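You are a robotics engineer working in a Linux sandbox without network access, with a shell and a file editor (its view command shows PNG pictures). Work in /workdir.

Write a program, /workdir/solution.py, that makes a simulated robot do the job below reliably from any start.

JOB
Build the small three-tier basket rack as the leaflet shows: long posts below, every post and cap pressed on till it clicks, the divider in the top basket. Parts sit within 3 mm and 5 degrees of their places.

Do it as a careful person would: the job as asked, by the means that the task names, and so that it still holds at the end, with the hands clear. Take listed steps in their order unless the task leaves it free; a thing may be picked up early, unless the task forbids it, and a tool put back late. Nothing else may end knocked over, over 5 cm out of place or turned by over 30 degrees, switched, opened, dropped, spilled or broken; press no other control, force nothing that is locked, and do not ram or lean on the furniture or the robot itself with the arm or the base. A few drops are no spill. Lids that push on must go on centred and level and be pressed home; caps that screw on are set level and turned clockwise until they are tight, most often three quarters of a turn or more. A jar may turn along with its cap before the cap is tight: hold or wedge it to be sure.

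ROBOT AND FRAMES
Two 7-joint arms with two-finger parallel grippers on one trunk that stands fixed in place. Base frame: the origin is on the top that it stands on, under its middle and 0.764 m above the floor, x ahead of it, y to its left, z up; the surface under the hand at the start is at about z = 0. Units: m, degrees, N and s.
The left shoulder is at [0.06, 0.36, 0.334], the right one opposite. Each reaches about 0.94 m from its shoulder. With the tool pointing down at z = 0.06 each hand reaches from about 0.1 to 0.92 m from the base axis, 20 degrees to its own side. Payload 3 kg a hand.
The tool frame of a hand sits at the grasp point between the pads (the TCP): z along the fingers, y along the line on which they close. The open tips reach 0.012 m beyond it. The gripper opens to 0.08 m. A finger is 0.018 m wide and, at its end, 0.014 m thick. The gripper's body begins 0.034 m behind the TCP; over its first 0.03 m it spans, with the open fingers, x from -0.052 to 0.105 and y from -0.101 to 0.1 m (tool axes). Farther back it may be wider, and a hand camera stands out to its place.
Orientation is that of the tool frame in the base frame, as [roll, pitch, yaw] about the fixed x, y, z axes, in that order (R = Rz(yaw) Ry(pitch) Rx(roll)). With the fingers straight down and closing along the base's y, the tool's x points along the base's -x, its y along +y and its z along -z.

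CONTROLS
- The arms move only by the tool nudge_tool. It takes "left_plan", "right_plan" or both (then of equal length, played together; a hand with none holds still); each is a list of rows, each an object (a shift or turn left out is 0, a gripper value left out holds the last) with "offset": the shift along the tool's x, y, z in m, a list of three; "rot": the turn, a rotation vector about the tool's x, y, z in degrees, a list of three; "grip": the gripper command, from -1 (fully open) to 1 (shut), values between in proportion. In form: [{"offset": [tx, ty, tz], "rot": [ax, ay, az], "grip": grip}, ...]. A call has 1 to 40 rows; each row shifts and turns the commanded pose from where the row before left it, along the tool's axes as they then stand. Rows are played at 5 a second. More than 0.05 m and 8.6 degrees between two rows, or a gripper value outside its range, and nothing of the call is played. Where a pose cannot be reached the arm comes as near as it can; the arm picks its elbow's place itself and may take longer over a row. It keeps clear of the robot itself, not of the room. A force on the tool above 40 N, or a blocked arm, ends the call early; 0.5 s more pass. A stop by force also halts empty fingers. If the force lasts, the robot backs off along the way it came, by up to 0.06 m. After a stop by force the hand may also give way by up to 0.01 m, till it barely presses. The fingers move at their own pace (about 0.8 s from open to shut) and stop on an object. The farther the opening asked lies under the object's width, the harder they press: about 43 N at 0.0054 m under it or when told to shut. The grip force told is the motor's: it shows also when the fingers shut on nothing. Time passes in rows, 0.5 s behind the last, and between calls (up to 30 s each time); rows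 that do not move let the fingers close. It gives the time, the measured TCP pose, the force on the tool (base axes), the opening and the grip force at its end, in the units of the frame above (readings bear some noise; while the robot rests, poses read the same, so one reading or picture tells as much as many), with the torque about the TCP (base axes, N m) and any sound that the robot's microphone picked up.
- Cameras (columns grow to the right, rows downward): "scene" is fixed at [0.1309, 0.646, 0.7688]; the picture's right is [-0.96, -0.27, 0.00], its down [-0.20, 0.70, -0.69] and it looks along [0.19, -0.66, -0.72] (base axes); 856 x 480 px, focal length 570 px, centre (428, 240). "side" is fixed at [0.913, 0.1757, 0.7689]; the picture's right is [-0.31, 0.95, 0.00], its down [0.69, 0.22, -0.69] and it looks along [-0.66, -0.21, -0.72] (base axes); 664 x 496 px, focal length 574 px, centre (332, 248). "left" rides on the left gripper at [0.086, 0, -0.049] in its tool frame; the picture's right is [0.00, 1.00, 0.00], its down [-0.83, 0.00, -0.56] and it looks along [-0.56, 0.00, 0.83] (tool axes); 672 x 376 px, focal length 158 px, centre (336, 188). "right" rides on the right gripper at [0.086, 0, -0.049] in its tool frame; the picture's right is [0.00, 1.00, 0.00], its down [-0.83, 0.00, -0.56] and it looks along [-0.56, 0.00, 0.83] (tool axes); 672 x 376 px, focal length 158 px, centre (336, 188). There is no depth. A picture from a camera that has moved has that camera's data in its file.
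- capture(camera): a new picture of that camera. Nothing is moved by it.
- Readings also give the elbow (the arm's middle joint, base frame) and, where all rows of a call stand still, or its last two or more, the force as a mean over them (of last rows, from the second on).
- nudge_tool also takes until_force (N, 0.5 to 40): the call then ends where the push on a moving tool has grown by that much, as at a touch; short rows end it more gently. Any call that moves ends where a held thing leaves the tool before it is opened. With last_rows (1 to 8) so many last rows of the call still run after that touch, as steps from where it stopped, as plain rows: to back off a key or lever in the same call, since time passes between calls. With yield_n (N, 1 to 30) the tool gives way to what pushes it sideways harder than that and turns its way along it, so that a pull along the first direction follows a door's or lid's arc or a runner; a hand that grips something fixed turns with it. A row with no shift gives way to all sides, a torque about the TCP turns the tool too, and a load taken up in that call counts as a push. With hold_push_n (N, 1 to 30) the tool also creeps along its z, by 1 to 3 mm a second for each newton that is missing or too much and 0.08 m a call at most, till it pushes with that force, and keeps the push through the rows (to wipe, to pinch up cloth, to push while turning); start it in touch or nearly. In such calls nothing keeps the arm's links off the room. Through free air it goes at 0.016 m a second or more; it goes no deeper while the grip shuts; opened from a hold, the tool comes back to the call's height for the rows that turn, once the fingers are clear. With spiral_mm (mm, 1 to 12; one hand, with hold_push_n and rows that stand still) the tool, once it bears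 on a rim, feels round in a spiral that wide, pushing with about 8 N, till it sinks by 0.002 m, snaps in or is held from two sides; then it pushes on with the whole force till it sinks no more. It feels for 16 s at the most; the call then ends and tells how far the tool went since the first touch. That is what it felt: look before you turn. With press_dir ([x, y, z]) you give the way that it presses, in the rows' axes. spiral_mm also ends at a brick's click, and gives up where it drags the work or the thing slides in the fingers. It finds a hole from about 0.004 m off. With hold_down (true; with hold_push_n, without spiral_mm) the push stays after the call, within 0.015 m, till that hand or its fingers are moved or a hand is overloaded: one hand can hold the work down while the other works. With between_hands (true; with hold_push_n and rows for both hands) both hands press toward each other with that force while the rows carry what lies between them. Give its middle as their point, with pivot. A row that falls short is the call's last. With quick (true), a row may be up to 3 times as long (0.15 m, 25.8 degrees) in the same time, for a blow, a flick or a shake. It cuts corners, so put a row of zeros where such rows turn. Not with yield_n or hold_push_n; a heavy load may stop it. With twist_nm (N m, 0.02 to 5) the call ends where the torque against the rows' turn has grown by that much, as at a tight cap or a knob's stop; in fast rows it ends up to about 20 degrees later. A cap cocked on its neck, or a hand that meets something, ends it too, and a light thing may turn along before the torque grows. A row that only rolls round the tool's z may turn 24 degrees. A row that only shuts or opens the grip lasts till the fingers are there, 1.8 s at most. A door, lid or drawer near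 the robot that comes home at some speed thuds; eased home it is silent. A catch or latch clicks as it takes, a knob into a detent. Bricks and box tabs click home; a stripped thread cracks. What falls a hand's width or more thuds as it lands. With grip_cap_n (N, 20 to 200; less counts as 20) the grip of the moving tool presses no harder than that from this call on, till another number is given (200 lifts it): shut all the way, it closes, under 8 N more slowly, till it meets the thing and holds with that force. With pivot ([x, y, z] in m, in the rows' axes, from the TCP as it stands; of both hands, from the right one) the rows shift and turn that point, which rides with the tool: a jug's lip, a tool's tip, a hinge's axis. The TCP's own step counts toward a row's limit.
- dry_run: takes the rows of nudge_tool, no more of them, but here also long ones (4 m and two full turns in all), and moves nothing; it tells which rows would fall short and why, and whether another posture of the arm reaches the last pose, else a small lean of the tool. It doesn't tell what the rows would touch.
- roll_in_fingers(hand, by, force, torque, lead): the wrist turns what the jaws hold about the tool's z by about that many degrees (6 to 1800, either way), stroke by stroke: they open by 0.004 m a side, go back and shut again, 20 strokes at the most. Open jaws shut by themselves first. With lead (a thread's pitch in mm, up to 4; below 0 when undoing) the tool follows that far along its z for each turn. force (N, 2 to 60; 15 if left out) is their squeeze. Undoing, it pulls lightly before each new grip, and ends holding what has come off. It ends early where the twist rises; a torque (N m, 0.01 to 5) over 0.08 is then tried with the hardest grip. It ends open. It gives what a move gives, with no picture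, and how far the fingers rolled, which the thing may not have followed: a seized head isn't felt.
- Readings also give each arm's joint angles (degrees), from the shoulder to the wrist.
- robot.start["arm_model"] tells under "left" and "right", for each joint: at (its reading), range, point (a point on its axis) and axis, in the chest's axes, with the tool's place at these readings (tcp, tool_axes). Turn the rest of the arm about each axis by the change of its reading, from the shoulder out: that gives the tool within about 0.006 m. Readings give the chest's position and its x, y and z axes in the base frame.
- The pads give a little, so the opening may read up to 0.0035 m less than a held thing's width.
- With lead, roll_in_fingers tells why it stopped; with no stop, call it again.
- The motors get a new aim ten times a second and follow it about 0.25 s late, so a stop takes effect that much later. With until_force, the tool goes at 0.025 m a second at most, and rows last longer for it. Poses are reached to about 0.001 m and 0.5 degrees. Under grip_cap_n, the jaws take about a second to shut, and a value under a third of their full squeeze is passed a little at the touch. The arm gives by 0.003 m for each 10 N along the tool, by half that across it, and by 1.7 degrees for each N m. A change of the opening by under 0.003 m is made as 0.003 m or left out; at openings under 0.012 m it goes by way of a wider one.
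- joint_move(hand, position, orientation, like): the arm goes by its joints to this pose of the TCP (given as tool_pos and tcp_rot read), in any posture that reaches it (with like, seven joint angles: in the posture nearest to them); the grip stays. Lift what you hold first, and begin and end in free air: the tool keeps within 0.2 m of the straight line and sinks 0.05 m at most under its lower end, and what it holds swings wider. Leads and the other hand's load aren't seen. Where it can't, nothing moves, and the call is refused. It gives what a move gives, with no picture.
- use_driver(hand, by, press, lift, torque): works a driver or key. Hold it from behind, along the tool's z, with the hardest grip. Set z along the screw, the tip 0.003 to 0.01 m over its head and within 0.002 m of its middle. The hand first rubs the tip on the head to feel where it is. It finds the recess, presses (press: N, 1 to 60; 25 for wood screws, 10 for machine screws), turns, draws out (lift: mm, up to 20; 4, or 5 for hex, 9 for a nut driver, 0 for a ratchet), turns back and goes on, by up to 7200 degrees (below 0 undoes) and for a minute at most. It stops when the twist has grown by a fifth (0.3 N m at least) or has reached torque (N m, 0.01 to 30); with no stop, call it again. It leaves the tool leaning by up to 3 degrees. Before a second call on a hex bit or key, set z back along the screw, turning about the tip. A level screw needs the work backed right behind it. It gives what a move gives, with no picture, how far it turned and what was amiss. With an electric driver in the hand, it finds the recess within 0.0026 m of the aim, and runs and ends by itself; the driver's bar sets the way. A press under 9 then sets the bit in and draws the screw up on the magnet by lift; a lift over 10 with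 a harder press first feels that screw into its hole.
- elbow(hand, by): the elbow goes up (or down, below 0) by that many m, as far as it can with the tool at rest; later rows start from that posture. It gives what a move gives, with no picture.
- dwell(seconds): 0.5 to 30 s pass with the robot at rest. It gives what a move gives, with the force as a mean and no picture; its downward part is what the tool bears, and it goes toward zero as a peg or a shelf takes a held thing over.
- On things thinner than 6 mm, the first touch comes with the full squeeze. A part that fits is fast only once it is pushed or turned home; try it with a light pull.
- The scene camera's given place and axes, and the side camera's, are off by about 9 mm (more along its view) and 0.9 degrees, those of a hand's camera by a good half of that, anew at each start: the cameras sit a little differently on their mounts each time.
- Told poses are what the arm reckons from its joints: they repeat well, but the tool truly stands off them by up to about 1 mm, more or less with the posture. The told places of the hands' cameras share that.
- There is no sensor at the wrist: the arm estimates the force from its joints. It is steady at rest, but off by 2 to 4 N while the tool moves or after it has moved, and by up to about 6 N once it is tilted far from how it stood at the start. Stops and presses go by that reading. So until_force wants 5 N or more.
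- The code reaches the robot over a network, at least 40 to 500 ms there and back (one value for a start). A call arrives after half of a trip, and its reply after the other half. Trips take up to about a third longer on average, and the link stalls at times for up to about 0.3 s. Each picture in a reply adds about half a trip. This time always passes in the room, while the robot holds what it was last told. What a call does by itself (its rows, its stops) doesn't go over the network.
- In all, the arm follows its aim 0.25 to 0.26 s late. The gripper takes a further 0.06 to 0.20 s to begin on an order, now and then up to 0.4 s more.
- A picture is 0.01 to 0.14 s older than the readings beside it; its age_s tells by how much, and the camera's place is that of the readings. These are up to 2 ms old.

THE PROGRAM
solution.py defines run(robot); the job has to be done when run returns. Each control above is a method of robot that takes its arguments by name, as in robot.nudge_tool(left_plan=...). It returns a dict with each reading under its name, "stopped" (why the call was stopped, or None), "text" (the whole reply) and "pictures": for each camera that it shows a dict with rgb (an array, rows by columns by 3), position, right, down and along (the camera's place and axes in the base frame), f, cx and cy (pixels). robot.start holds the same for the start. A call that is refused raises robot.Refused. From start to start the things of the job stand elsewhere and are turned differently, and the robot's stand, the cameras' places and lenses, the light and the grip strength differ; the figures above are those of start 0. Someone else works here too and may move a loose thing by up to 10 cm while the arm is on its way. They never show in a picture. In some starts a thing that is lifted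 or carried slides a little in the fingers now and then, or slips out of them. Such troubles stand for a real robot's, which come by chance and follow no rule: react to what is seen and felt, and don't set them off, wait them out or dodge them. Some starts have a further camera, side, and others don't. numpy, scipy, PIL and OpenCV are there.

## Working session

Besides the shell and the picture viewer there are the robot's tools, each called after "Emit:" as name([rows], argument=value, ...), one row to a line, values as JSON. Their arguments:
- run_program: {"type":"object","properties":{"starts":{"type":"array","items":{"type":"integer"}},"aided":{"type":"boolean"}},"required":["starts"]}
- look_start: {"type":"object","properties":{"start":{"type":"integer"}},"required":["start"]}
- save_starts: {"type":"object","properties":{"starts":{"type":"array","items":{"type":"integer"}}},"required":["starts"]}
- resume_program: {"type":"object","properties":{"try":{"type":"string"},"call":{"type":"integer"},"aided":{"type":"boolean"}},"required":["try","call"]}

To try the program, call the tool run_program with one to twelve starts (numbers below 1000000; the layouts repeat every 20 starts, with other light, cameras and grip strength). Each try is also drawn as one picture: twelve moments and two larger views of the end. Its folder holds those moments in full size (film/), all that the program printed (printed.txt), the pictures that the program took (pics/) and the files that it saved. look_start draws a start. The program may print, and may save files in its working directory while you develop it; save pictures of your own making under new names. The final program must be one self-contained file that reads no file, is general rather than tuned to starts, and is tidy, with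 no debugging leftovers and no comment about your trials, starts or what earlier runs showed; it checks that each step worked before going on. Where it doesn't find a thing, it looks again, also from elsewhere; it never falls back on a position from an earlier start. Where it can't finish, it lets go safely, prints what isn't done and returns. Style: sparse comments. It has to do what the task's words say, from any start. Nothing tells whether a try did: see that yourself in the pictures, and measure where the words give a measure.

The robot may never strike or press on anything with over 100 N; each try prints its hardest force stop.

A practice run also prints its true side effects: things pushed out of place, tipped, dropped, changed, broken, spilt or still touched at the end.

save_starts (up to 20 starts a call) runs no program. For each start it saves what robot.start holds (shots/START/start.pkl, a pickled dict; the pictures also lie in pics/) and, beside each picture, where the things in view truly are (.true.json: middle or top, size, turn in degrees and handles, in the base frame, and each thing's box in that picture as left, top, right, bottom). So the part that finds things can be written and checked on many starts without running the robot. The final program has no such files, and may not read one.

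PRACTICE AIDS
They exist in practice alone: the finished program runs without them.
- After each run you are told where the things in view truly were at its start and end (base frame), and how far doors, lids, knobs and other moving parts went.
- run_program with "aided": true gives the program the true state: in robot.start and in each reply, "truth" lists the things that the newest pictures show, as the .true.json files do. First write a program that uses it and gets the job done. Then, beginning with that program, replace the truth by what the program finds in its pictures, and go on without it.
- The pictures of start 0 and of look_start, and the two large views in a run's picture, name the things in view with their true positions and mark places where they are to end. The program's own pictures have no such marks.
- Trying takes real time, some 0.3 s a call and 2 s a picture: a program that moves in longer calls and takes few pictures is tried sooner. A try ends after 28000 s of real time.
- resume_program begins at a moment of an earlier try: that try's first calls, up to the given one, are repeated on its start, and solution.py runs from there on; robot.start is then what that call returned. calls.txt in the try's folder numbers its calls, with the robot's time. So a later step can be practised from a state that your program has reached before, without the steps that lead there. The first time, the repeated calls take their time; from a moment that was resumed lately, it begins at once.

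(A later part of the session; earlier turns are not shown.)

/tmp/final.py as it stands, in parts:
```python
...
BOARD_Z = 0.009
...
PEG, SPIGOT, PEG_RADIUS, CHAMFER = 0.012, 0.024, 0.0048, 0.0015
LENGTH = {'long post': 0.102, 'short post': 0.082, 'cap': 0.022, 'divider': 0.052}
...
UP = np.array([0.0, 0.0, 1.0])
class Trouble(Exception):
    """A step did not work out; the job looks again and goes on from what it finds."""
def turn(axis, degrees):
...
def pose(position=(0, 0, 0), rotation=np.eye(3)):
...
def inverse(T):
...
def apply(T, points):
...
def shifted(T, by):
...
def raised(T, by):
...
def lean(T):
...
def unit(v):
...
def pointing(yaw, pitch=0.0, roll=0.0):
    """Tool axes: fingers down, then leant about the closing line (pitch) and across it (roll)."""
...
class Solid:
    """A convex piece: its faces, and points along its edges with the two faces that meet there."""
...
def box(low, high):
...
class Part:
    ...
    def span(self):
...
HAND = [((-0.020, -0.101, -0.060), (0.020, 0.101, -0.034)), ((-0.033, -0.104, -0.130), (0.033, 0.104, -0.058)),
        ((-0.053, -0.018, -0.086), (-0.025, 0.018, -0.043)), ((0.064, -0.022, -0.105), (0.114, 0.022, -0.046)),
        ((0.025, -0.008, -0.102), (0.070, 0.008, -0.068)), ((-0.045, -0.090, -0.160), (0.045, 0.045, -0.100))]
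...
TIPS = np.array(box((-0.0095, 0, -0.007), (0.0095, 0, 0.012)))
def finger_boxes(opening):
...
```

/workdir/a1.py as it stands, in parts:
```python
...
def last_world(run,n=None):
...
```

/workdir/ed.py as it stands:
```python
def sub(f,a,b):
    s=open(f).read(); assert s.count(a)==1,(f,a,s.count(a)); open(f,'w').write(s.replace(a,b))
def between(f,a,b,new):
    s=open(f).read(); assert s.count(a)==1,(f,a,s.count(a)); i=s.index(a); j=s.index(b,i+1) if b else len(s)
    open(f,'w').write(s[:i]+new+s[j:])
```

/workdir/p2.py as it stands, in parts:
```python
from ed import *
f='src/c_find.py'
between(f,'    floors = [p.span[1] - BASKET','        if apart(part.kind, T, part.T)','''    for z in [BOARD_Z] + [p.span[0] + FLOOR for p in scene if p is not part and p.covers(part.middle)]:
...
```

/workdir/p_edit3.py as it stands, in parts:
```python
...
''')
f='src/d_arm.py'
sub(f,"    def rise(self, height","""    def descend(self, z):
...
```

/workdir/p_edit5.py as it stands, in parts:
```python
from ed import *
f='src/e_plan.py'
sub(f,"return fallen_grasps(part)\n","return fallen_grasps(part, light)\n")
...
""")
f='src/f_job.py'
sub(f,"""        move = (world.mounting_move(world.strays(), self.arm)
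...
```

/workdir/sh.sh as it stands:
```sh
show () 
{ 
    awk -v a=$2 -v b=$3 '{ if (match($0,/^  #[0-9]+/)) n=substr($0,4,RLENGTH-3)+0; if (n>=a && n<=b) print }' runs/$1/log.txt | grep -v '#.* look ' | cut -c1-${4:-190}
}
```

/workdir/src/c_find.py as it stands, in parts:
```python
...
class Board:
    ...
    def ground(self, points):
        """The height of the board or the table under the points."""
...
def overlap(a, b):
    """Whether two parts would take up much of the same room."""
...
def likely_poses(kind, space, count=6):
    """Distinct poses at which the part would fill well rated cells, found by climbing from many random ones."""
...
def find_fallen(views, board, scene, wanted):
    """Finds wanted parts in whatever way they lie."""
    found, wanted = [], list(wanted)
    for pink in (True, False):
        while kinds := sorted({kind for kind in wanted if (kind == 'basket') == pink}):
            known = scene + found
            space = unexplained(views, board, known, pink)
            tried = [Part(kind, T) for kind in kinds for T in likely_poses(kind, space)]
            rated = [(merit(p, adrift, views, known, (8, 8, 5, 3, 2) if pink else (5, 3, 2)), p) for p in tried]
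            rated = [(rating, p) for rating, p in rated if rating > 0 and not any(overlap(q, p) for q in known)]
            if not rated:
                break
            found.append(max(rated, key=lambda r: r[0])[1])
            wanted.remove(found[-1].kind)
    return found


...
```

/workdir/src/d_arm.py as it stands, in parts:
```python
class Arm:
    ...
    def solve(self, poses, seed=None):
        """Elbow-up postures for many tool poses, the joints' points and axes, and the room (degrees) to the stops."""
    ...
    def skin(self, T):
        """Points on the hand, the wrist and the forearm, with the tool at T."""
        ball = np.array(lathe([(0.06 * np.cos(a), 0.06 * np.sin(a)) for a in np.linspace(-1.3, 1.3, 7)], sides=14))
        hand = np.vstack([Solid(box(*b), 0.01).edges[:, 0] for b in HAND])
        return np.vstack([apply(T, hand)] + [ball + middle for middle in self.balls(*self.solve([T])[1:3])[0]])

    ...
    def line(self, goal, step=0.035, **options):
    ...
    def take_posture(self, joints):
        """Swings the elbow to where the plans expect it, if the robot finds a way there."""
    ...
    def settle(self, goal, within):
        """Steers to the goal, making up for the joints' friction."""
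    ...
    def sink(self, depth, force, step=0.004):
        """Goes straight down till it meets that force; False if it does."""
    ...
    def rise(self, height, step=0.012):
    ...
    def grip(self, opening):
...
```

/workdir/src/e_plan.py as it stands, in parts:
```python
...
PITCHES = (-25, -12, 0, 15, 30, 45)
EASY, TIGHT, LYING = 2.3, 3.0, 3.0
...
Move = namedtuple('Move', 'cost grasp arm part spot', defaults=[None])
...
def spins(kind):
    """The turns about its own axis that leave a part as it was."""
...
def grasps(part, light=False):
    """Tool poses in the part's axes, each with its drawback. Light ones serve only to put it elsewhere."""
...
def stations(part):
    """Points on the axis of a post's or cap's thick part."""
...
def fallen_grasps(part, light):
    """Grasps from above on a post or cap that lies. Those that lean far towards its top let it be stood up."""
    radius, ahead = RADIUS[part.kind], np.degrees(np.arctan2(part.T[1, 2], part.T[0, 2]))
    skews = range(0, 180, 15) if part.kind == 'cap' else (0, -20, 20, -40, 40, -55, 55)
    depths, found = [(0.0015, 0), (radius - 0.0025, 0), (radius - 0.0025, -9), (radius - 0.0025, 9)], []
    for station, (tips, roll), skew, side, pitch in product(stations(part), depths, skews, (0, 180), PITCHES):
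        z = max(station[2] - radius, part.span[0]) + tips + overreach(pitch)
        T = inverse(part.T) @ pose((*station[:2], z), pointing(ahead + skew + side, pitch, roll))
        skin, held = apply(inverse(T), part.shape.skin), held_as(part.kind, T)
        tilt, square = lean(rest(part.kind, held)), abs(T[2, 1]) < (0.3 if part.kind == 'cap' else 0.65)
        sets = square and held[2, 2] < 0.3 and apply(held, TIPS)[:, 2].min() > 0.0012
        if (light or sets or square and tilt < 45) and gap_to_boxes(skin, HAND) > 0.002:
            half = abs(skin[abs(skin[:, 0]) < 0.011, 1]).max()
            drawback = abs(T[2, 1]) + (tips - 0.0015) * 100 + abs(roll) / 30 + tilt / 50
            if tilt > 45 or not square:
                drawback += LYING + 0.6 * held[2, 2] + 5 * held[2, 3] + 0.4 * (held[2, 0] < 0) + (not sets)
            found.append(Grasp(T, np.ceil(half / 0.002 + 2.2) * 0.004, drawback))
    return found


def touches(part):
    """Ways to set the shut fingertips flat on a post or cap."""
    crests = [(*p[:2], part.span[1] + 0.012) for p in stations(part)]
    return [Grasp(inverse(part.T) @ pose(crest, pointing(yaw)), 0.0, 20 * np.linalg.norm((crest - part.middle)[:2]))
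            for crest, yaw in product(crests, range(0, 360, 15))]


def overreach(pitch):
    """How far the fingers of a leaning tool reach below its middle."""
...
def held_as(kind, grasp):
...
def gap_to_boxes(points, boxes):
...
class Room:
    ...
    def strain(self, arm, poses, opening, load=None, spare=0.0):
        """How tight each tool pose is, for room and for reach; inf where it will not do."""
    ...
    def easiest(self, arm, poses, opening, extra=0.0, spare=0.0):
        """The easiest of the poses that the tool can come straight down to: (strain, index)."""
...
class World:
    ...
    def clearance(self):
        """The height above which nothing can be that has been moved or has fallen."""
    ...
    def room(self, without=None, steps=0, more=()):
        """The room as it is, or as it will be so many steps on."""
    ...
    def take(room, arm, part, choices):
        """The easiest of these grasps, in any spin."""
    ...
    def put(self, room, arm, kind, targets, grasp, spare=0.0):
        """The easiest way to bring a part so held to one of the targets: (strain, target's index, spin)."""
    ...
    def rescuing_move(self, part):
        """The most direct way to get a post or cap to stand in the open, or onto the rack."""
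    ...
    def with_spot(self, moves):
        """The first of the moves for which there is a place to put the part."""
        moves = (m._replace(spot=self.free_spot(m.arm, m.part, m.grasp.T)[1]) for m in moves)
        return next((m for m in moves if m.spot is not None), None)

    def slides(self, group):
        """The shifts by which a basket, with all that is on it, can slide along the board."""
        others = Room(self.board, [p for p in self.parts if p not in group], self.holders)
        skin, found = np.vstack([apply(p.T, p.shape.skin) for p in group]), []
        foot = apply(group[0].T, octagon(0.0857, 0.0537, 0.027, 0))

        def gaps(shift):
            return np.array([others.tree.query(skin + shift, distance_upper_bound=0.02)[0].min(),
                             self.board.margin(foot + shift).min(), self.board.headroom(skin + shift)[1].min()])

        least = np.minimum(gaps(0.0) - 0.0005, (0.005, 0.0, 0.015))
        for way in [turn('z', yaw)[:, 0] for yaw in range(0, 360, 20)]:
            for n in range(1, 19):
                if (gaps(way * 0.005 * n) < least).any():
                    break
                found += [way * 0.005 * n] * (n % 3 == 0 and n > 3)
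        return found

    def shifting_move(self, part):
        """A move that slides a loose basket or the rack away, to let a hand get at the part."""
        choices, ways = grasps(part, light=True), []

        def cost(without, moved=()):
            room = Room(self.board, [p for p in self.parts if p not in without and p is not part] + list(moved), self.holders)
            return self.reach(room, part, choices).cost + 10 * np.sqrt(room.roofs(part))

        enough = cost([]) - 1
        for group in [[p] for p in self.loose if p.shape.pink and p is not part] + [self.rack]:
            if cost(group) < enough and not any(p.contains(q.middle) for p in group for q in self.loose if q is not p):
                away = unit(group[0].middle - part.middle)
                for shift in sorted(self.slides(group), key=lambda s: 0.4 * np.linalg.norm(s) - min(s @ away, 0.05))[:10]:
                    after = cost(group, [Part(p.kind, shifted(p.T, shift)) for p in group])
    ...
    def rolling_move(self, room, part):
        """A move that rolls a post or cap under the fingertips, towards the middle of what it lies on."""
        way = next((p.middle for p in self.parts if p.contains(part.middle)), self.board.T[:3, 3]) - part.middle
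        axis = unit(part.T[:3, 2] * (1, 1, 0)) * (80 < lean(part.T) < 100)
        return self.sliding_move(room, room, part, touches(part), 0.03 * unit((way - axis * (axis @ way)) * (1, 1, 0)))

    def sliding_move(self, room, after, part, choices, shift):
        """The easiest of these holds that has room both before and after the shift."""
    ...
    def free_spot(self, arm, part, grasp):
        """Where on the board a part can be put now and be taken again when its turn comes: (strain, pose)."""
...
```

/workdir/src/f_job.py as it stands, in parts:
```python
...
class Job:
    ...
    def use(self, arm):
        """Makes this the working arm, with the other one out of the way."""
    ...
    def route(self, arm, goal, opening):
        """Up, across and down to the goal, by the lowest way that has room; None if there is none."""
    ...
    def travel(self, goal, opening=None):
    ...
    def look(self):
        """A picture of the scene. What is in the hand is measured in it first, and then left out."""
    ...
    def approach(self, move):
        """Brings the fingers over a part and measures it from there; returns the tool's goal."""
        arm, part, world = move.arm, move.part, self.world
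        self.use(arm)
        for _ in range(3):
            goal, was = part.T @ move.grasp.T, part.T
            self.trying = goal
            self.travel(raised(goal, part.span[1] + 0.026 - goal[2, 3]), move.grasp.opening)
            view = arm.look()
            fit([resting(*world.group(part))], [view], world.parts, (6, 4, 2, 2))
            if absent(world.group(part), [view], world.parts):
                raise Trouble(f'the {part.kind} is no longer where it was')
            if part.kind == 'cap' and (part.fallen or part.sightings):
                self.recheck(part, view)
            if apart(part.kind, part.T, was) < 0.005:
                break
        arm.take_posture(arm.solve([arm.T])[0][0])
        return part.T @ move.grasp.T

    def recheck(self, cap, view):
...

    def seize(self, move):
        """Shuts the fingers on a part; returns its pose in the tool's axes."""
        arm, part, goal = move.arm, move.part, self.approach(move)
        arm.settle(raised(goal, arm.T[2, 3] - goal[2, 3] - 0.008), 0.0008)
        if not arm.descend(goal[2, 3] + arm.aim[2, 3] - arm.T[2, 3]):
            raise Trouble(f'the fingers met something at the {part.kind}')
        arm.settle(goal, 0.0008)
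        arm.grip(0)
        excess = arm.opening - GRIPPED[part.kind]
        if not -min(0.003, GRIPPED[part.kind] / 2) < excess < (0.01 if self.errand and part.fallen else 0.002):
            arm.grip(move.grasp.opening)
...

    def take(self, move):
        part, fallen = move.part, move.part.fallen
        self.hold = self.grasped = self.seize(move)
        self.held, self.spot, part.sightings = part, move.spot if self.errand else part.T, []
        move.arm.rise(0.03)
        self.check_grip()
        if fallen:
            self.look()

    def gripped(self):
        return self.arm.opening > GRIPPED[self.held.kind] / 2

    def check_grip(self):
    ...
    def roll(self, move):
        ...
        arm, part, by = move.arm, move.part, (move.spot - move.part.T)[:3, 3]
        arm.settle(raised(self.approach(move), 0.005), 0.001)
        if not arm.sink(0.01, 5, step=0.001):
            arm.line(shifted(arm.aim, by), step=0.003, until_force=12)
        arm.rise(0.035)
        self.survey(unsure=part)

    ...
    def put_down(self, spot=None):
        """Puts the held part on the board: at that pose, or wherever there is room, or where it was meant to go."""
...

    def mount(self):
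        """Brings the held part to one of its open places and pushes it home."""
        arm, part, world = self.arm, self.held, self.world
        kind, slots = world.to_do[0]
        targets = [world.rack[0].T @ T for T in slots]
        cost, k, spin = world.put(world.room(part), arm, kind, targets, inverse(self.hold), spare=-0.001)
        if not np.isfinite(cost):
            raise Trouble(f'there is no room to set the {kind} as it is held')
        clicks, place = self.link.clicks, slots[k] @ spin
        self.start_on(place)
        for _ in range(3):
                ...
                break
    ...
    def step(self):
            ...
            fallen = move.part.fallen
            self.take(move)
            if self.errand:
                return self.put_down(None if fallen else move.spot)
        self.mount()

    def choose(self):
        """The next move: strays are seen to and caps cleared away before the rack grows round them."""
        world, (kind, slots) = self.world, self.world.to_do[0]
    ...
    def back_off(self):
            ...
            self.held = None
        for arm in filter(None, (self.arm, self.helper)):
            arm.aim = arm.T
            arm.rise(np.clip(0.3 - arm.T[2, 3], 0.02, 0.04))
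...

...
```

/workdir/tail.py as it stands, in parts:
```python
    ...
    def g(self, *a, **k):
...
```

View /workdir/v/a1.png

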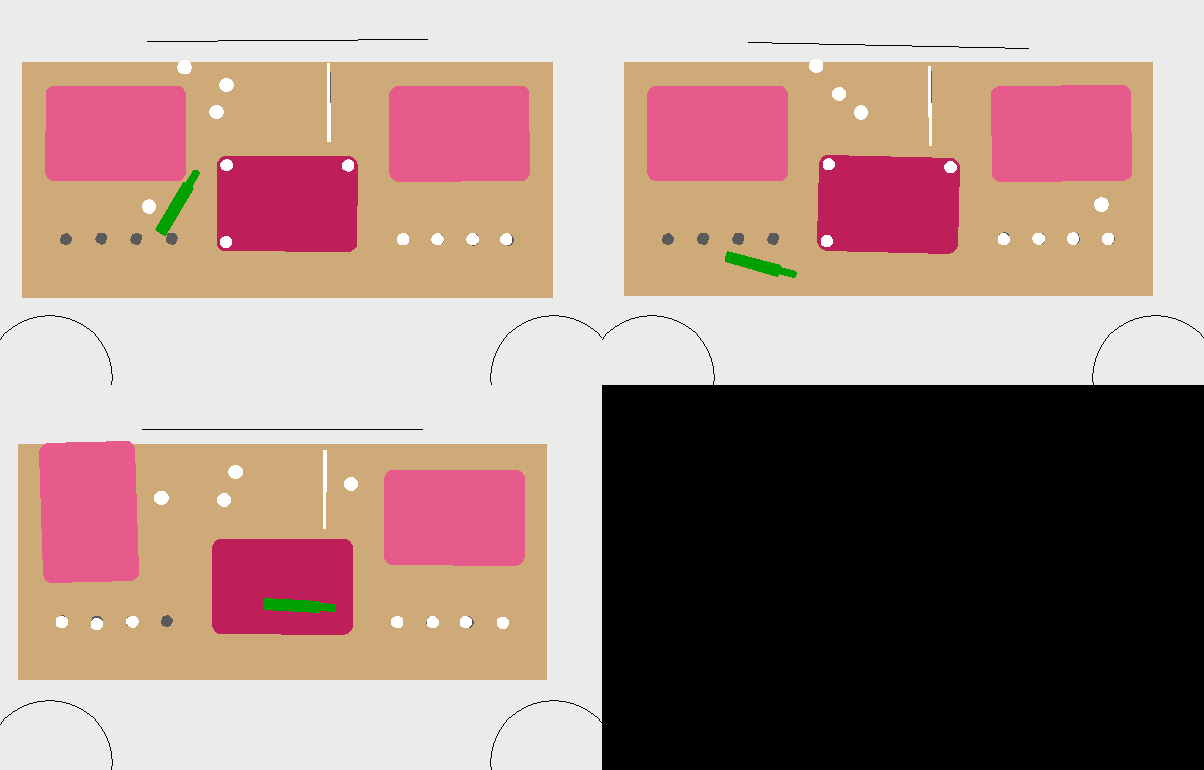

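```bash
cd /workdir && . ./sh.sh; show 023_start71 194 220; show 023_start71 305 322; grep -a truth runs/023_start71/log.txt | grep 'long post' | cut -c1-150
```

```text
  #194 t322 r9 [353.9 -26.1 179.7] F[-2.7  0.5 -1.1] w79.6  [  35   -2   14  147    1   35 -162] 
update 
  rack [312.6  27.   60.6] 89.9 lean 0.3 share 0.92 views 3
find 
  note adopt long post apart 138.3 [-79.8 113.5 -33.9  88.3 -20.2]
  parts [('basket', [419, 304, 33], 0), ('basket', [411, -219, 32], 0), ('divider', [451, -33, 37], 0), ('short post', [262, -137, 51], 0), ('short post', [262, -187, 50], 0), ('cap', [477, 
  note lies [('cap', [437, 111, 21], 0), ('long post', [285, 3, 27], 90)]
  truth cap est [436.7 110.7  21.3] axis [-0. -0.  1.] true [436. 111.  20.] {'yaw': -166.0, 'tilt': 0}
  truth long post est [284.8   2.6  27.3] axis [-0.06 -1.    0.  ] true [284.   3.  26.] {'yaw': 177.0, 'tilt': 90}
  planned in 12 s
roll long post [284.8   2.6  27.3] left cost 0.4 yaw -165 pitch 0 lean 90 open 0 spot [317.6  51.8  27.3] lean 90
  #196 t337 r2 [353.9 -26.1 179.6] F[-2.7  0.5 -1.1] w79.6   
  #197 t340 r11 [ 368.2 -218.5  282.5] F[-2.6  0.  -0.7] w79.6  [  20  -34    5  159    3   55 -110] 
  #198 t343 r12 [ 384.2 -429.3  395.3] F[-1.8  3.2  2.6] w79.6  [-14 -42   1 147   1  75 -60] 
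  #199 t346 r11 [ 398.3 -621.5  498.2] F[-0.9 -1.  -0.5] w79.6  [-36 -23  -1 118   0  85  -7] 
  #200 t347 rjoint_move [ 398.3 -621.7  497.8] F[ 0.2  1.1 -0.8] w79.6  [-27 -24  -8 118  -3  85  -5] 
  #201 t348 rjoint_move [ 398.2 -621.9  497.6] F[-2.9 -1.4  0.1] w79.6  [ -3 -27 -27 118 -12  86   3] 
  #202 t351 l10 [357.1 396.7 370.7] F[-1.7 -0.2 -1.2] w0.0  [ 16 -51 -19 154 -15  76 -32] 
  #203 t352 ljoint_move [357.3 396.5 371. ] F[-1.2 -0.2  1.6] w0.0  [ -5 -48  -2 154  -2  74 -46] 
  #204 t355 l10 [315.  174.1 237.9] F[-2.5 -0.4 -0.4] w0.0  [ 31 -35   6 167   4  48 -78] 
  #205 t357 l8 [282.2  -0.2 136.7] F[-0.7  1.8 -1.4] w0.0   
  #206 t358 l4 [283.2   0.3  60.9] F[-1.  -0.5  0.5] w0.0   
  truth est [285.1   2.9  26.2] axis [-0.06 -1.   -0.  ] true [284.   3.  26.] {'yaw': 177.0, 'tilt': 90}
  #208 t359 l1 [284.4  -0.2  51.6] F[-1.6 -0.7  1.4] w0.0   
  #209 t362 l11 [284.   -0.1  45.6] F[-0.5 -0.7 -0.1] w0.0 u5  stopped in row 8 (left hand): the force on the tool changed by as much as was asked; the commanded pose now lies on the row's l
  #210 t364 l10 [314.5  -1.   45.6] F[-1.9 -0.7 -0.4] w0.0 u12  
  #211 t365 l3 [314.1  -0.9  80.8] F[ 1.4 -1.  -1.5] w0.0   
survey 
  #212 t366 l3 [314.5  -1.3 137.1] F[-0.7 -0.6 -1.3] w80.0   
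  #213 t370 l14 [315.7  -1.3 159.3] F[ 0.3  1.2 -1.2] w80.0  [ 41   0  13 148   0  32  -9] 
  #214 t373 l13 [316.7  -1.  179.4] F[ 1.7  1.6 -2. ] w80.0  [ 39  -3  16 148   1  35  84] 
  #216 t375 l9 [316.6  -1.2 179.2] F[-0.2 -0.5 -1.6] w80.0  [ 40  -3  14 148   1  35  23] 
  #217 t378 l9 [317.   -0.7 180.2] F[ 0.4 -0.1 -1.3] w80.0  [ 41  -3  13 148   1  35 -36] 
  #219 t380 l9 [316.9  -0.7 180. ] F[-1.4 -0.7  0. ] w80.0  [ 43  -3  12 148   1  35 -96] 
  #220 t383 l9 [316.7  -0.5 179.7] F[-0.9  0.5 -1.5] w80.0  [  44   -3   10  148    1   35 -156] 
  #305 t587 l9 [317.1  -0.9 179.6] F[-0.1 -0.2  2. ] w79.4  [  45   -3    9  148    2   35 -157] 
update 
  rack [313.4  26.3  60. ] 89.9 lean 0.2 share 0.96 views 3
find 
  note adopt long post apart 138.9 [-76.3 113.9 -33.9  86.9 -25. ]
  parts [('basket', [420, 304, 32], 0), ('basket', [412, -218, 33], 0), ('divider', [452, -32, 37], 0), ('short post', [262, -137, 51], 0), ('short post', [261, -188, 50], 0), ('cap', [477, 
  note lies [('cap', [437, 111, 21], 0), ('long post', [289, 2, 26], 90)]
  truth cap est [437.1 111.1  21.4] axis [-0. -0.  1.] true [436. 111.  20.] {'yaw': -166.0, 'tilt': 0}
  truth long post est [289.    2.1  26.2] axis [-0.06 -1.    0.  ] true [288.   2.  26.] {'yaw': 177.0, 'tilt': 90}
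  planned in 11 s
roll long post [289.    2.1  26.2] left cost 0.3 yaw -90 pitch -0 lean 90 open 0 spot [321.9  51.3  26.2] lean 90
  #307 t604 l9 [302.6  -0.8 158.5] F[-0.1 -1.7  2.3] w0.0  [ 44  -1  12 150   1  31 -95] 
  #308 t606 l9 [287.4  -0.3 136.3] F[ 0.1 -1.   0.3] w0.0  [ 44   1  13 152   1  27 -33] 
  #309 t608 l4 [287.6  -0.5  59.9] F[-0.7 -0.9  1.9] w0.0   
  truth est [289.    1.6  26.3] axis [-0.06 -1.    0.  ] true [288.   2.  26.] {'yaw': 177.0, 'tilt': 90}
  #311 t608 l1 [287.5  -1.1  51.5] F[0.2 0.5 1.9] w0.0   
  #312 t611 l11 [287.7  -0.5  46. ] F[-0.4 -0.6  4.3] w0.0 u5  stopped in row 8 (left hand): the force on the tool changed by as much as was asked; the commanded pose now lies on the row's l
  #313 t613 l10 [317.9  -3.   45.5] F[-1.7 -1.8  0.7] w0.0 u12  
  #314 t614 l3 [317.4  -2.3  80.7] F[ 0.6 -0.7 -1.5] w0.0   
survey 
  #315 t616 l3 [318.1  -3.1 136.8] F[-0.8  0.1  0.2] w80.0   
  #316 t618 l9 [317.5  -3.  158.5] F[-3.  -1.3  0.1] w80.0  [ 42   0  13 148   0  32  24] 
  #317 t620 l9 [318.1  -3.1 180. ] F[-0.6 -1.4 -0.6] w80.0  [ 40  -3  14 147   2  35  84] 
  #319 t623 l9 [318.   -3.5 179.8] F[ 0.2 -0.6  1.1] w80.0  [ 41  -2  13 147   1  35  24] 
  #320 t625 l9 [317.7  -3.4 179.9] F[ 0.5 -1.2  0.1] w80.0  [ 42  -3  12 147   1  35 -36] 
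  #322 t628 l9 [317.8  -3.2 179.5] F[-0.1 -0.8  0.4] w80.0  [ 44  -2  11 147   1  35 -96] 
  truth long post est [284.8   2.6  27.3] axis [-0.06 -1.    0.  ] true [284.   3.  26.] {'yaw': 177.0, 'tilt': 90}
  truth long post est [285.6   3.2  26.1] axis [-0.05 -1.    0.  ] true [285.   3.  26.] {'yaw': 177.0, 'tilt': 90}
  truth long post est [283.9   3.2  25.8] axis [-0.06 -1.    0.  ] true [283.   3.  26.] {'yaw': 177.0, 'tilt': 90}
  truth long post est [285.9   2.9  26.4] axis [-0.06 -1.    0.  ] true [285.   2.  26.] {'yaw': 177.0, 'tilt': 90}
  truth long post est [284.6   3.2  26.1] axis [-0.06 -1.    0.  ] true [284.   2.  26.] {'yaw': 177.0, 'tilt': 90}
  truth long post est [285.5   2.8  26.2] axis [-0.06 -1.    0.  ] true [285.   2.  26.] {'yaw': 177.0, 'tilt': 90}
  truth long post est [289.    2.1  26.2] axis [-0.06 -1.    0.  ] true [288.   2.  26.] {'yaw': 177.0, 'tilt': 90}
  truth long post est [288.1   2.   25.7] axis [-0.06 -1.    0.  ] true [287.   1.  25.] {'yaw': 177.0, 'tilt': 90}
  truth long post est [288.4   1.7  26. ] axis [-0.06 -1.    0.  ] true [287.   1.  25.] {'yaw': 177.0, 'tilt': 90}
  truth long post est [291.3   0.9  26.1] axis [-0.06 -1.    0.  ] true [291.   0.  25.] {'yaw': 177.0, 'tilt': 90}
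  truth long post est [291.5   0.7  25.9] axis [-0.06 -1.    0.  ] true [291.   0.  25.] {'yaw': 177.0, 'tilt': 90}
  truth long post est [291.3   3.   26. ] axis [-0.05 -1.    0.  ] true [292.   0.  25.] {'yaw': 177.0, 'tilt': 90}
```

```bash
cd /workdir && python3 a2.py 0
```

```text
472 1.6571268390644975e-17
60
474 1.5173055646343948e-16
60
```

View /workdir/v/a1.png

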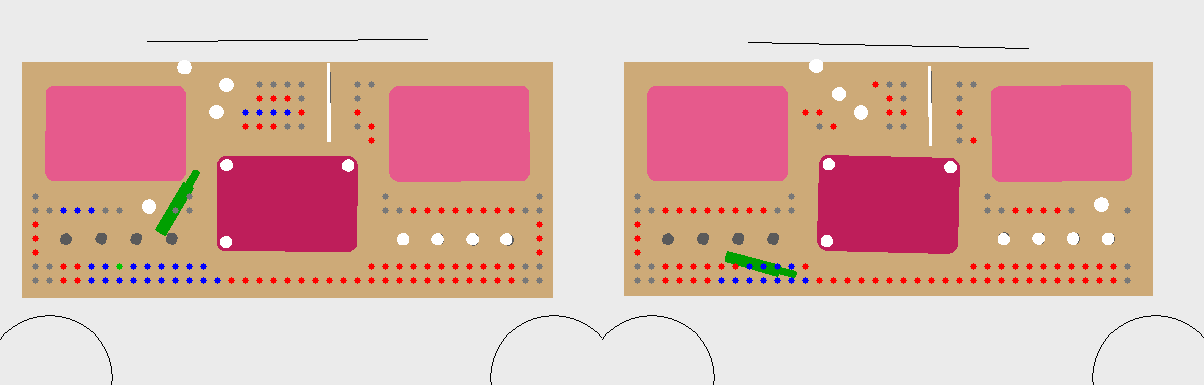

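```bash
cd /workdir && python3 - <<'E'
from ed import *
f='src/e_plan.py'
sub(f,'''        sets = square and held[2, 2] < 0.3 and apply(held, TIPS)[:, 2].min() > 0.0012
        if (light or sets or square and tilt < 45) and gap_to_boxes(skin, HAND) > 0.002:
            half = abs(skin[abs(skin[:, 0]) < 0.011, 1]).max()
            drawback = abs(T[2, 1]) + (tips - 0.0015) * 100 + abs(roll) / 30 + tilt / 50
            if tilt > 45 or not square:
''','''        rights = square and (tilt < 45 or top_is_free(part.kind, held))
        sets = square and held[2, 2] < 0.3 and apply(held, TIPS)[:, 2].min() > 0.0012
        if (light or sets or rights) and gap_to_boxes(skin, HAND) > 0.002:
            half = abs(skin[abs(skin[:, 0]) < 0.011, 1]).max()
            drawback = abs(T[2, 1]) + (tips - 0.0015) * 100 + abs(roll) / 30 + min(tilt, 35) / 50
            if not rights:
''')
sub(f,'''"""Grasps from above on a post or cap that lies. Those that lean far towards its top let it be stood up."""''','''"""Grasps from above on a post or cap that lies; the best let it be stood up, or passed to the other hand."""''')
sub(f,'''def touches(part):
    """Ways to set the shut fingertips flat on a post or cap."""
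    crests = [(*p[:2], part.span[1] + 0.012) for p in stations(part)]
''','''def top_is_free(kind, grasp):
    """Whether a post so held leaves room for the other hand."""
    return 'post' in kind and grasp[2, 3] < LENGTH[kind] - 0.047


def touches(part, offset):
    """Ways to set the shut fingertips flat on a post or cap."""
    crests = [(*(p + offset)[:2], part.span[1] + 0.012) for p in stations(part)]
''')
sub(f,'''        return self.sliding_move(room, room, part, touches(part), 0.03 * unit((way - axis * (axis @ way)) * (1, 1, 0)))
''','''        shift = 0.024 * unit((way - axis * (axis @ way)) * (1, 1, 0))
        return self.sliding_move(room, room, part, touches(part, -shift / 4), shift)
''')
sub(f,'''        """The first of the moves for which there is a place to put the part."""
        moves = (m._replace(spot=self.free_spot(m.arm, m.part, m.grasp.T)[1]) for m in moves)
        return next((m for m in moves if m.spot is not None), None)
''','''        """The first of the moves for which there is a place to put the part."""
        for move in moves:
            part, grasp = move.part, move.grasp.T
            spot = part.T if top_is_free(part.kind, grasp) else self.free_spot(move.arm, part, grasp)[1]
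            if spot is not None:
                return move._replace(spot=spot)
        return None

    def meeting(self, giver, post, grasp):
        """The tool pose at which a post so held is best offered to the other hand."""
        low, best = self.clearance() + 0.06, (np.inf, None)
        spots = product((0.33, 0.40), (0, 0.08 * giver.side), np.arange(low, 0.42, 0.05))
        tools = np.array([pose(spot, pointing(*angles)) for spot in spots
                          for angles in product(range(0, 360, 15), range(-90, 91, 15))])
        tools = tools[(tools @ inverse(grasp))[:, 2, 2] > 0.69]
        costs = self.room(post).strain(giver, tools, 0.04, spare=0.015)
        costs += 1 + tools[:, 2, 2] + tools[:, 1, 2] * giver.side + tools[:, 2, 3]
        for i in np.argsort(costs)[:20]:
            if costs[i] < best[0]:
                more = self.taking_over(giver, tools[i], post, tools[i] @ inverse(grasp)).cost
                best = min(best, (costs[i] + more, tools[i]), key=lambda b: b[0])
        if best[1] is None:
            raise Trouble('the hands cannot meet')
        return best[1]

    def taking_over(self, giver, tool, post, T):
        """The other hand's easiest grasp on a post that is offered at that pose."""
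        taker = self.arms[giver is self.arms[0]]
        choices = [g._replace(T=spin @ g.T) for g in grasps(Part(post.kind, np.eye(4)))[:7] for spin in spins(post.kind)]
        choices = [g for g in choices if abs((T @ g.T)[2, 1]) < 0.1]
        poses = np.array([T @ g.T for g in choices])
        cost, i = self.room(post, more=[giver.skin(tool)]).easiest(
            taker, poses, choices[0].opening, 1 + poses[:, 2, 2] + [g.drawback for g in choices], 0.004)
        return Move(cost, choices[i], taker, post)
''')
f='src/d_arm.py'
sub(f,'''        hand = np.vstack([Solid(box(*b), 0.01).edges[:, 0] for b in HAND])
''','''        hand = np.vstack([Solid(box(*b), 0.01).edges[:, 0] for b in HAND + finger_boxes(self.opening)])
''')
f='src/f_job.py'
sub(f,'''    def seize(self, move):
        """Shuts the fingers on a part; returns its pose in the tool's axes."""
        arm, part, goal = move.arm, move.part, self.approach(move)
''','''    def seize(self, move):
        """Lowers the fingers round a part and shuts them; returns its pose in the tool's axes."""
        arm, part, goal = move.arm, move.part, move.part.T @ move.grasp.T
''')
sub(f,'''        """Brings the fingers over a part and measures it from there; returns the tool's goal."""''','''        """Brings the fingers over a part and measures it from there."""''')
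sub(f,'''        arm.take_posture(arm.solve([arm.T])[0][0])
        return part.T @ move.grasp.T
''','''        arm.take_posture(arm.solve([arm.T])[0][0])
''')
sub(f,'''        part, fallen = move.part, move.part.fallen
        self.hold''','''        part, fallen = move.part, move.part.fallen
        self.approach(move)
        self.hold''')
sub(f,'''        self.seize(move)
        start = arm.T
''','''        self.approach(move)
        self.seize(move)
        start = arm.T
''')
sub(f,'''        arm.settle(raised(self.approach(move), 0.005), 0.001)
        if not arm.sink(0.01, 5, step=0.001):
            arm.line(shifted(arm.aim, by), step=0.003, until_force=12)
''','''        self.approach(move)
        arm.settle(raised(part.T @ move.grasp.T, 0.005), 0.001)
        if not arm.sink(0.01, 5, step=0.001):
            arm.line(raised(arm.aim, -0.002))
            arm.line(shifted(arm.aim, by), step=0.003, until_force=12)
''')
sub(f,'''    def gripped(self):''','''    def hand_over(self):
        """Passes a post that is held low to the other hand, which takes its top."""
        giver, post, world = self.arm, self.held, self.world
        self.trying = world.meeting(giver, post, inverse(self.hold))
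        self.travel(self.trying)
        self.look()
        move = world.taking_over(giver, giver.T, post, post.T)
        if not np.isfinite(move.cost):
            raise Trouble('the other hand cannot get at the post')
        taker, above = move.arm, raised(post.T @ move.grasp.T, 0.06)
        self.arm, self.helper, self.held = taker, giver, None
        try:
            self.travel(above, move.grasp.opening)
            self.hold = self.grasped = self.seize(move)
        except Trouble:
            self.arm, self.helper = giver, taker
            taker.rise(max(above[2, 3] - taker.aim[2, 3], 0.001))
            raise
        finally:
            self.held = post
        self.spot = pose((*self.spot[:2, 3], BOARD_Z))
        giver.grip(0.04)
        giver.line(giver.aim @ pose(UP * -0.08), step=0.02)
        self.use(taker)
        self.check_grip()

    def gripped(self):''')
sub(f,'''            self.take(move)
            if self.errand:
                return self.put_down(None if fallen else move.spot)
''','''            self.take(move)
            if self.errand and fallen and top_is_free(move.part.kind, move.grasp.T):
                self.hand_over()
                self.errand = move.part.kind != kind or not np.isfinite(self.opening_for_held()[0])
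            if self.errand:
                return self.put_down(None if fallen else move.spot)
''')
sub(f,'''    def mount(self):
        """Brings the held part to one of its open places and pushes it home."""
        arm, part, world = self.arm, self.held, self.world
        kind, slots = world.to_do[0]
        targets = [world.rack[0].T @ T for T in slots]
        cost, k, spin = world.put(world.room(part), arm, kind, targets, inverse(self.hold), spare=-0.001)
        if not np.isfinite(cost):
            raise Trouble(f'there is no room to set the {kind} as it is held')
        clicks, place = self.link.clicks, slots[k] @ spin
''','''    def open_place(self):
        """The easiest open place on the rack for the part as it is held; None if it can be brought to none."""
        world, (kind, slots) = self.world, self.world.to_do[0]
        targets = [world.rack[0].T @ T for T in slots]
        cost, k, spin = world.put(world.room(self.held), self.arm, kind, targets, inverse(self.hold), spare=-0.001)
        return slots[k] @ spin if np.isfinite(cost) and kind == self.held.kind else None

    def mount(self):
        """Brings the held part to one of its open places and pushes it home."""
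        arm, part, world = self.arm, self.held, self.world
        kind, clicks, place = part.kind, self.link.clicks, self.open_place()
        if place is None:
            raise Trouble(f'there is no room to set the {kind} as it is held')
''')
sub(f,"self.errand = move.part.kind != kind or not np.isfinite(self.opening_for_held()[0])","self.errand = self.open_place() is None")
sub(f,'''        for arm in filter(None, (self.arm, self.helper)):
            arm.aim = arm.T''','''        for arm in filter(None, (self.helper, self.arm)):
            arm.aim = arm.T''')
E
cat > a3.py <<'E'
from a1 import *
class FA(Arm):
    T=property(lambda s:s.aim); opening=property(lambda s:s.op)
def job_of(w):
    j=Job.__new__(Job); j.world=w; j.helper=j.held=None
    for a in w.arms: a.__class__=FA; a.aim=pose((0.40,0.62*a.side,0.5),pointing(30*a.side)); a.op=0.08
    return j
if __name__=='__main__':
 for run in ('023_start60','023_start63'):
  w=last_world(run); j=job_of(w); part=[p for p in w.loose if p.fallen and p.kind=='long post'][0]
  t=time.time(); m=w.rescuing_move(part); print(run,m.arm.name,m.cost,m.grasp.T[2,3],time.time()-t)
  for giver,side,pitch in product(w.arms,(0,180),(-25,0,30)):
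    j=job_of(w)
    p=Part('long post',pose((0.32,0.2*giver.side,0.017),turn('z',90)@turn('y',90)))
    T=pose(apply(p.T,UP*0.031)+UP*0.005,pointing(90+side,pitch)); g=inverse(p.T)@T
    t=time.time()
    try: A=w.meeting(giver,part,g)
    except Trouble as e: print(giver.name,side,pitch,e); continue
    P=A@inverse(g); giver.op=0.015; m=w.taking_over(giver,A,part,P); B=P@m.grasp.T
    giver.aim=raised(T,0.03); j.arm=giver; j.held=part; j.hold=inverse(g); r1=j.route(giver,A,0.015); giver.aim=A
    was=part.T; part.T=P; j.arm,j.helper,j.held=m.arm,giver,None; r2=j.route(m.arm,raised(B,0.06),0.032); m.arm.aim=B; m.arm.op=0.015
    j.held=part; j.hold=inverse(m.grasp.T); giver.aim=A@pose(UP*-0.08); r3=j.route(giver,pose((0.40,0.62*giver.side,0.5),pointing(30*giver.side)),0.04); part.T=was
    yp=lambda T:(round(np.degrees(np.arctan2(-T[0,1],T[1,1]))),round(np.degrees(np.arctan2(T[2,0],-T[2,2]))))
    print(giver.name,side,pitch,'A',(A[:3,3]*1000).round(),yp(A),giver.solve([A])[0][0].round(),'B',yp(B),round(m.cost,1),'lean',round(lean(P)),[r and len(r) for r in (r1,r2,r3)],f'{time.time()-t:.0f}s')
E
time python3 a3.py 0
```

```text
023_start60 right 9.38118751241673 0.010000057722170996 4.490088939666748
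left 0 -25 A [400.  80. 235.] (-105, -75) [  52.    1.  -37.  148.   83.   78. -148.] B (75, -40) 0.3 lean 40 [None, 3, 3] 5s
left 0 0 A [400.   0. 235.] (-105, -60) [  57.   -0.  -25.  143.   83.   56. -136.] B (66, -30) 0.3 lean 30 [3, 3, 3] 3s
left 0 30 the hands cannot meet
left 180 -25 the hands cannot meet
left 180 0 A [400.   0. 285.] (90, 60) [ 86. -16. -46. 148.  88.  33.  52.] B (90, -60) 2.4 lean 30 [3, 3, 3] 3s
left 180 30 A [400.  80. 235.] (75, 75) [ 52.   1. -37. 148.  83.  78.  32.] B (75, -45) 0.4 lean 45 [3, 3, 3] 2s
right 0 -25 A [400. -80. 235.] (105, -75) [  52.    1.  -37.  148.   83.   78. -148.] B (-75, -40) 0.3 lean 40 [3, 3, 3] 2s
right 0 0 A [400.   0. 235.] (105, -60) [  57.   -0.  -25.  143.   83.   56. -136.] B (-66, -30) 0.3 lean 30 [3, 3, 3] 3s
right 0 30 the hands cannot meet
right 180 -25 the hands cannot meet
right 180 0 A [400.   0. 285.] (-90, 60) [ 86. -16. -46. 148.  88.  33.  52.] B (-90, -60) 2.4 lean 30 [3, 3, 3] 3s
right 180 30 A [400. -80. 235.] (-75, 90) [ 50.  12. -39. 146.  90.  98.  24.] B (-66, -30) 0.1 lean 30 [3, 3, 3] 2s
023_start63 right 2.026924057267159 0.05333334918592714 2.4668962955474854
left 0 -25 A [400.  80. 235.] (-105, -75) [  52.    1.  -37.  148.   83.   78. -148.] B (75, -40) 0.3 lean 40 [None, 3, 3] 6s
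left 0 0 A [400.   0. 235.] (-105, -60) [  57.   -0.  -25.  143.   83.   56. -136.] B (66, -30) 0.3 lean 30 [3, 3, 3] 3s
left 0 30 the hands cannot meet
left 180 -25 the hands cannot meet
left 180 0 A [400.   0. 285.] (90, 60) [ 86. -16. -46. 148.  88.  33.  52.] B (90, -60) 2.4 lean 30 [3, 3, 3] 3s
left 180 30 A [400.  80. 235.] (75, 75) [ 52.   1. -37. 148.  83.  78.  32.] B (75, -45) 0.4 lean 45 [3, 3, 3] 2s
right 0 -25 A [400. -80. 235.] (105, -75) [  52.    1.  -37.  148.   83.   78. -148.] B (-75, -40) 0.3 lean 40 [3, 3, 3] 2s
right 0 0 A [400.   0. 235.] (105, -60) [  57.   -0.  -25.  143.   83.   56. -136.] B (-66, -30) 0.3 lean 30 [3, 3, 3] 3s
right 0 30 the hands cannot meet
right 180 -25 the hands cannot meet
right 180 0 A [400.   0. 285.] (-90, 60) [ 85. -16. -46. 148.  88.  33.  52.] B (-90, -60) 2.4 lean 30 [3, 3, 3] 3s
right 180 30 A [400. -80. 235.] (-75, 90) [ 50.  12. -39. 146.  90.  98.  24.] B (-66, -30) 0.1 lean 30 [3, 3, 3] 2s
real	1m23.017s
user	1m17.022s
sys	0m0.326s
```

```bash
cd /workdir && cat > a4.py <<'E'
from a3 import *
w=last_world('023_start60'); j=job_of(w); giver=w.arms[0]; giver.op=0.015
for kind in ('long post','short post'):
  part=[p for p in w.loose if p.kind==kind][0]
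  for z in np.linspace(0.01, LENGTH[kind] - SPIGOT - 0.003, 4)[:3]:
   for side in (0,180):
    out=[]
    for pitch in PITCHES:
        p=Part(kind,pose((0.32,0.2*giver.side,0.017),turn('z',90)@turn('y',90)))
        T=pose(apply(p.T,UP*z)+UP*(overreach(pitch)-0.0065),pointing(90+side,pitch)); g=inverse(p.T)@T
        if g[2,2]<-0.3: continue
        try: A=w.meeting(giver,part,g); c=w.taking_over(giver,A,part,A@inverse(g)).cost
        except Trouble: c=np.inf
        out.append(f'{g[2,2]:.2f}:{c:.1f}')
    print(kind,round(z*1000),'camera to top' if g[2,0]>0 else 'camera to foot',out,flush=True)
E
time python3 a4.py 0
```

```text
long post 10 camera to foot ['0.42:0.3', '0.21:0.3', '-0.00:0.3', '-0.26:0.2']
long post 10 camera to top ['-0.21:3.3', '-0.00:1.7', '0.26:0.1', '0.50:0.4', '0.71:0.3']
long post 32 camera to foot ['0.42:0.3', '0.21:0.3', '-0.00:0.3', '-0.26:0.9']
long post 32 camera to top ['-0.21:inf', '-0.00:2.4', '0.26:0.5', '0.50:0.4', '0.71:0.3']
long post 53 camera to foot ['0.42:inf', '0.21:inf', '-0.00:inf', '-0.26:inf']
long post 53 camera to top ['-0.21:inf', '-0.00:inf', '0.26:inf', '0.50:inf', '0.71:inf']
short post 10 camera to foot ['0.42:0.3', '0.21:0.3', '-0.00:0.3', '-0.26:0.7']
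short post 10 camera to top ['-0.21:inf', '-0.00:2.3', '0.26:0.4', '0.50:0.4', '0.71:0.3']
short post 25 camera to foot ['0.42:inf', '0.21:1.2', '-0.00:1.3', '-0.26:2.4']
short post 25 camera to top ['-0.21:inf', '-0.00:inf', '0.26:inf', '0.50:inf', '0.71:inf']
short post 40 camera to foot ['0.42:inf', '0.21:inf', '-0.00:inf', '-0.26:inf']
short post 40 camera to top ['-0.21:inf', '-0.00:inf', '0.26:inf', '0.50:inf', '0.71:inf']
real	1m51.953s
user	1m46.390s
sys	0m0.346s
```

```bash
cd /workdir && python3 - <<'E'
from ed import *
f='src/e_plan.py'
sub(f,'''    return 'post' in kind and grasp[2, 3] < LENGTH[kind] - 0.047
''','''    return 'post' in kind and grasp[2, 3] < LENGTH[kind] - 0.066 and grasp[2, 2] > (-0.05 if grasp[2, 0] > 0 else -0.27)
''')
sub(f,'''        rights = square and (tilt < 45 or top_is_free(part.kind, held))
''','''        rights = square and (tilt < 45 or top_is_free(part.kind, held))
''')
sub(f,'''            drawback = abs(T[2, 1]) + (tips - 0.0015) * 100 + abs(roll) / 30 + min(tilt, 35) / 50
            if not rights:
                drawback += LYING + 0.6 * held[2, 2] + 5 * held[2, 3] + 0.4 * (held[2, 0] < 0) + (not sets)
''','''            drawback = abs(T[2, 1]) + (tips - 0.0015) * 100 + abs(roll) / 30 + min(tilt, 35) / 50
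            if not rights:
                drawback += LYING + 1.1 + 0.6 * held[2, 2] + 5 * held[2, 3] + 0.4 * (held[2, 0] < 0) + (not sets)
            elif tilt > 45:
                drawback += 0.7 * max(held[2, 0] - 3 * held[2, 2], 0) * (held[2, 0] > 0)
''')
sub(f,'''spot = part.T if top_is_free(part.kind, grasp) else''','''spot = part.T if top_is_free(part.kind, held_as(part.kind, grasp)) else''')
sub('src/f_job.py',"top_is_free(move.part.kind, move.grasp.T)","top_is_free(move.part.kind, held_as(move.part.kind, move.grasp.T))")
f='src/c_find.py'
sub(f,'''            tried = [Part(kind, T) for kind in kinds for T in likely_poses(kind, space)]
''','''            tried = [Part(kind, T) for kind in kinds for T in likely_poses(kind, space)]
            tried += [Part(p.kind, p.T @ pose(UP * (LENGTH[p.kind] - SPIGOT), turn('x', 180)))
                      for p in tried if 'post' in p.kind]
''')
sub(f,'''            rated = [(rating, p) for rating, p in rated if rating > 0 and not any(overlap(q, p) for q in known)]
''','''            rated = [(rating, p) for rating, p in rated
                     if rating > 0 and p.span[0] > board.ground(p.middle) - 0.006 and not any(overlap(q, p) for q in known)]
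''')
E
cat y7.py | head -30; . ./sh.sh; show 023_start70 175 192 | cut -c1-150; grep -a -n 'look' runs/023_start65/log.txt | tail -8
```

```text
from fa import *
import re
def views_in(run,lo,hi,R):
    out=[]; L=open(f'runs/{run}/log.txt').read()
    looks=[(int(m[1]),m[2]) for m in re.finditer(r'#(\d+) look (\w+)',L)]
    files=sorted((f for f in glob.glob(f'runs/{run}/pics/*.json') if '000_' not in f and 'true' not in f),key=lambda f:int(os.path.basename(f).split('_')[0]))
    assert len(files)==len(looks),(len(files),len(looks))
    for (n,h),f in zip(looks,files):
        if lo<=n<=hi:
            r=[r for r in R if r['n']>=n][0]; a=[a for a in r['arms'] if a['name']==h][0]
            c=Camera(); vars(c).update(a['camera']); d=json.load(open(f)); d['rgb']=np.array(Image.open(f[:-4]+'png').convert('RGB'))
            w=float(re.findall(r'#%d t\d+ .* w([\d.]+)'%(n-1),L)[0])/1000
            v=View(d,c,w); v.n=n; out.append(v)
    return out
def tilt(p): return f"{(p.middle*1000).round()} lean {lean(p.T):.0f} toward {np.degrees(np.arctan2(p.T[1,2],p.T[0,2])):.0f}"
if __name__=='__main__':
  ims=[]
  for run,lo,hi,close,n in (('022_start0',140,151,162,151),('022_start0',163,173,186,173),('022_start8',146,154,170,154),('022_start8',155,165,170,165),('022_start8',176,186,None,186)):
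    R=load(run); r=[r for r in R if r['n']==n][-1]; w=world_of(r)
    t=[t for t in r['truth'] if t['name']=='post cap' and t.get('tilt',0)>20][0]
    w.loose=[p for p in w.loose if np.linalg.norm(p.middle-t['centre'])>0.05 or p.kind!='cap' or (lean(p.T)<20 and np.linalg.norm(p.middle-t['centre'])>0.015)]
    V=views_in(run,lo,hi,R); print(run,[v.n for v in V],'true',t['centre'],t['yaw'],t['tilt'],w.missing())
    f=find_standing(V,w.board,w.parts,['cap']) or find_fallen(V,w.board,w.parts,['cap'])
    if not f: print('  not found'); continue
    p=f[0]; print('  found',tilt(p)); right_way_up(p,V,w.parts); print('  turned',tilt(p)); bed(p,V,w.parts); print('  bedded',tilt(p))
    if close:
        C=views_in(run,close,close,R); right_way_up(p,C+V[:3],w.parts); bed(p,C+V,w.parts); print('  close',tilt(p)); V=V+C
    ims+=[overlay(v,[p],w.parts+[p],sc=6,crop=(p.middle,22)) for v in V[-4:]]+[np.zeros((10,10,3),np.uint8)]*(4-len(V[-4:]))
  sheet(ims,4,'v/y7.png')
  #175 t308 r1 [324.6  27.7 197. ] F[-3.   0.5  0.1] w0.0   
TROUBLE in mount: right arm: the held thing left the tool
back_off 
  #176 t310 r4 [325.   27.5 237.4] F[-2.3 -0.3  0.1] w0.0   
survey 
  #177 t313 r11 [325.3  27.3 206.8] F[-2.1  0.4  0.7] w79.9  [ 35  -2  21 142   1  40  17] 
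  #178 t315 r10 [325.3  27.7 179.7] F[ 0.8 -0.2  0.2] w79.9  [ 34   1  22 142  -1  37  87] 
  #180 t318 r9 [325.3  28.  179.4] F[-1.7  1.5  0.6] w79.9  [ 33   1  23 142  -1  36  26] 
  #181 t319 rjoint_move [325.4  27.9 179.5] F[-1.7  1.5  0.6] w79.9  [ 33   1  23 143  -1  36  26] 
  #182 t321 r9 [324.5  27.9 178.9] F[ 0.3 -0.3  1.8] w79.9  [ 32   1  24 143  -1  36 -34] 
  #183 t322 rjoint_move [324.5  27.9 178.9] F[ 0.2 -0.3  1.8] w79.9  [ 32   1  24 143  -1  36 -34] 
  #184 t323 r2 [324.5  27.9 178.9] F[ 0.2 -0.3  1.8] w79.9   
  #186 t326 r9 [324.4  27.7 179.1] F[-2.  -0.8  0.3] w79.9  [ 31   1  25 143  -1  36 -94] 
  #187 t327 rjoint_move [324.4  27.8 179.1] F[-2.  -0.7  0.4] w79.9  [ 31   1  25 143  -1  36 -94] 
  #188 t329 r9 [324.3  27.3 178.6] F[-1.2 -1.9  0.1] w79.9  [  29    1   26  143   -1   36 -154] 
  #189 t330 rjoint_move [324.3  27.3 178.7] F[-1.4 -1.8  0.1] w79.9  [  29    1   26  143   -1   36 -154] 
  #190 t332 r2 [324.3  27.3 178.7] F[-1.3 -1.8  0.2] w79.9   
update 
  rack [309.7  20.4  60.2] 90.0 lean 0.0 share 0.95 views 3
find 
  note adopt long post apart 175.8 [ -64.8  153.2   35.4 -152.1   96.1]
  parts [('basket', [410, 265, 32], 0), ('basket', [406, -210, 32], 0), ('divider', [449, -39, 36], 0), ('short post', [260, -145, 51], 0), ('short po
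  note lies [('long post', [300, 87, 45], 180)]
  truth long post est [300.   86.7  44.6] axis [ 0.  0. -1.] true [300.  86.  69.] {'yaw': -100.0, 'tilt': 0}
  planned in 19 s
take cap [315.6 186.2  21.4] right cost 4.6 yaw -168 pitch -10 lean 0 open 27 spot [200. 200.   9.] lean 0
  #192 t355 r4 [319.3 122.4 156.9] F[-3.2 -1.2 -1.7] w27.2   
560:  #433 look right bias[0.  0.4 0.8]
566:  #439 look right bias[-0.   0.5  0.6]
587:    views = self.look_round()
588:  File "solution.py", line 1649, in look_round
589:    return [view for yaw in (30, -90, -210) for view in self.look_down(here, yaw * self.arm.side)]
591:  File "solution.py", line 1531, in look_down
592:    return self.look_from([pose((*spot[:2], z + 0.08 * bool(self.held)), pointing(yaw, pitch))
596:  File "solution.py", line 1526, in look_from
```

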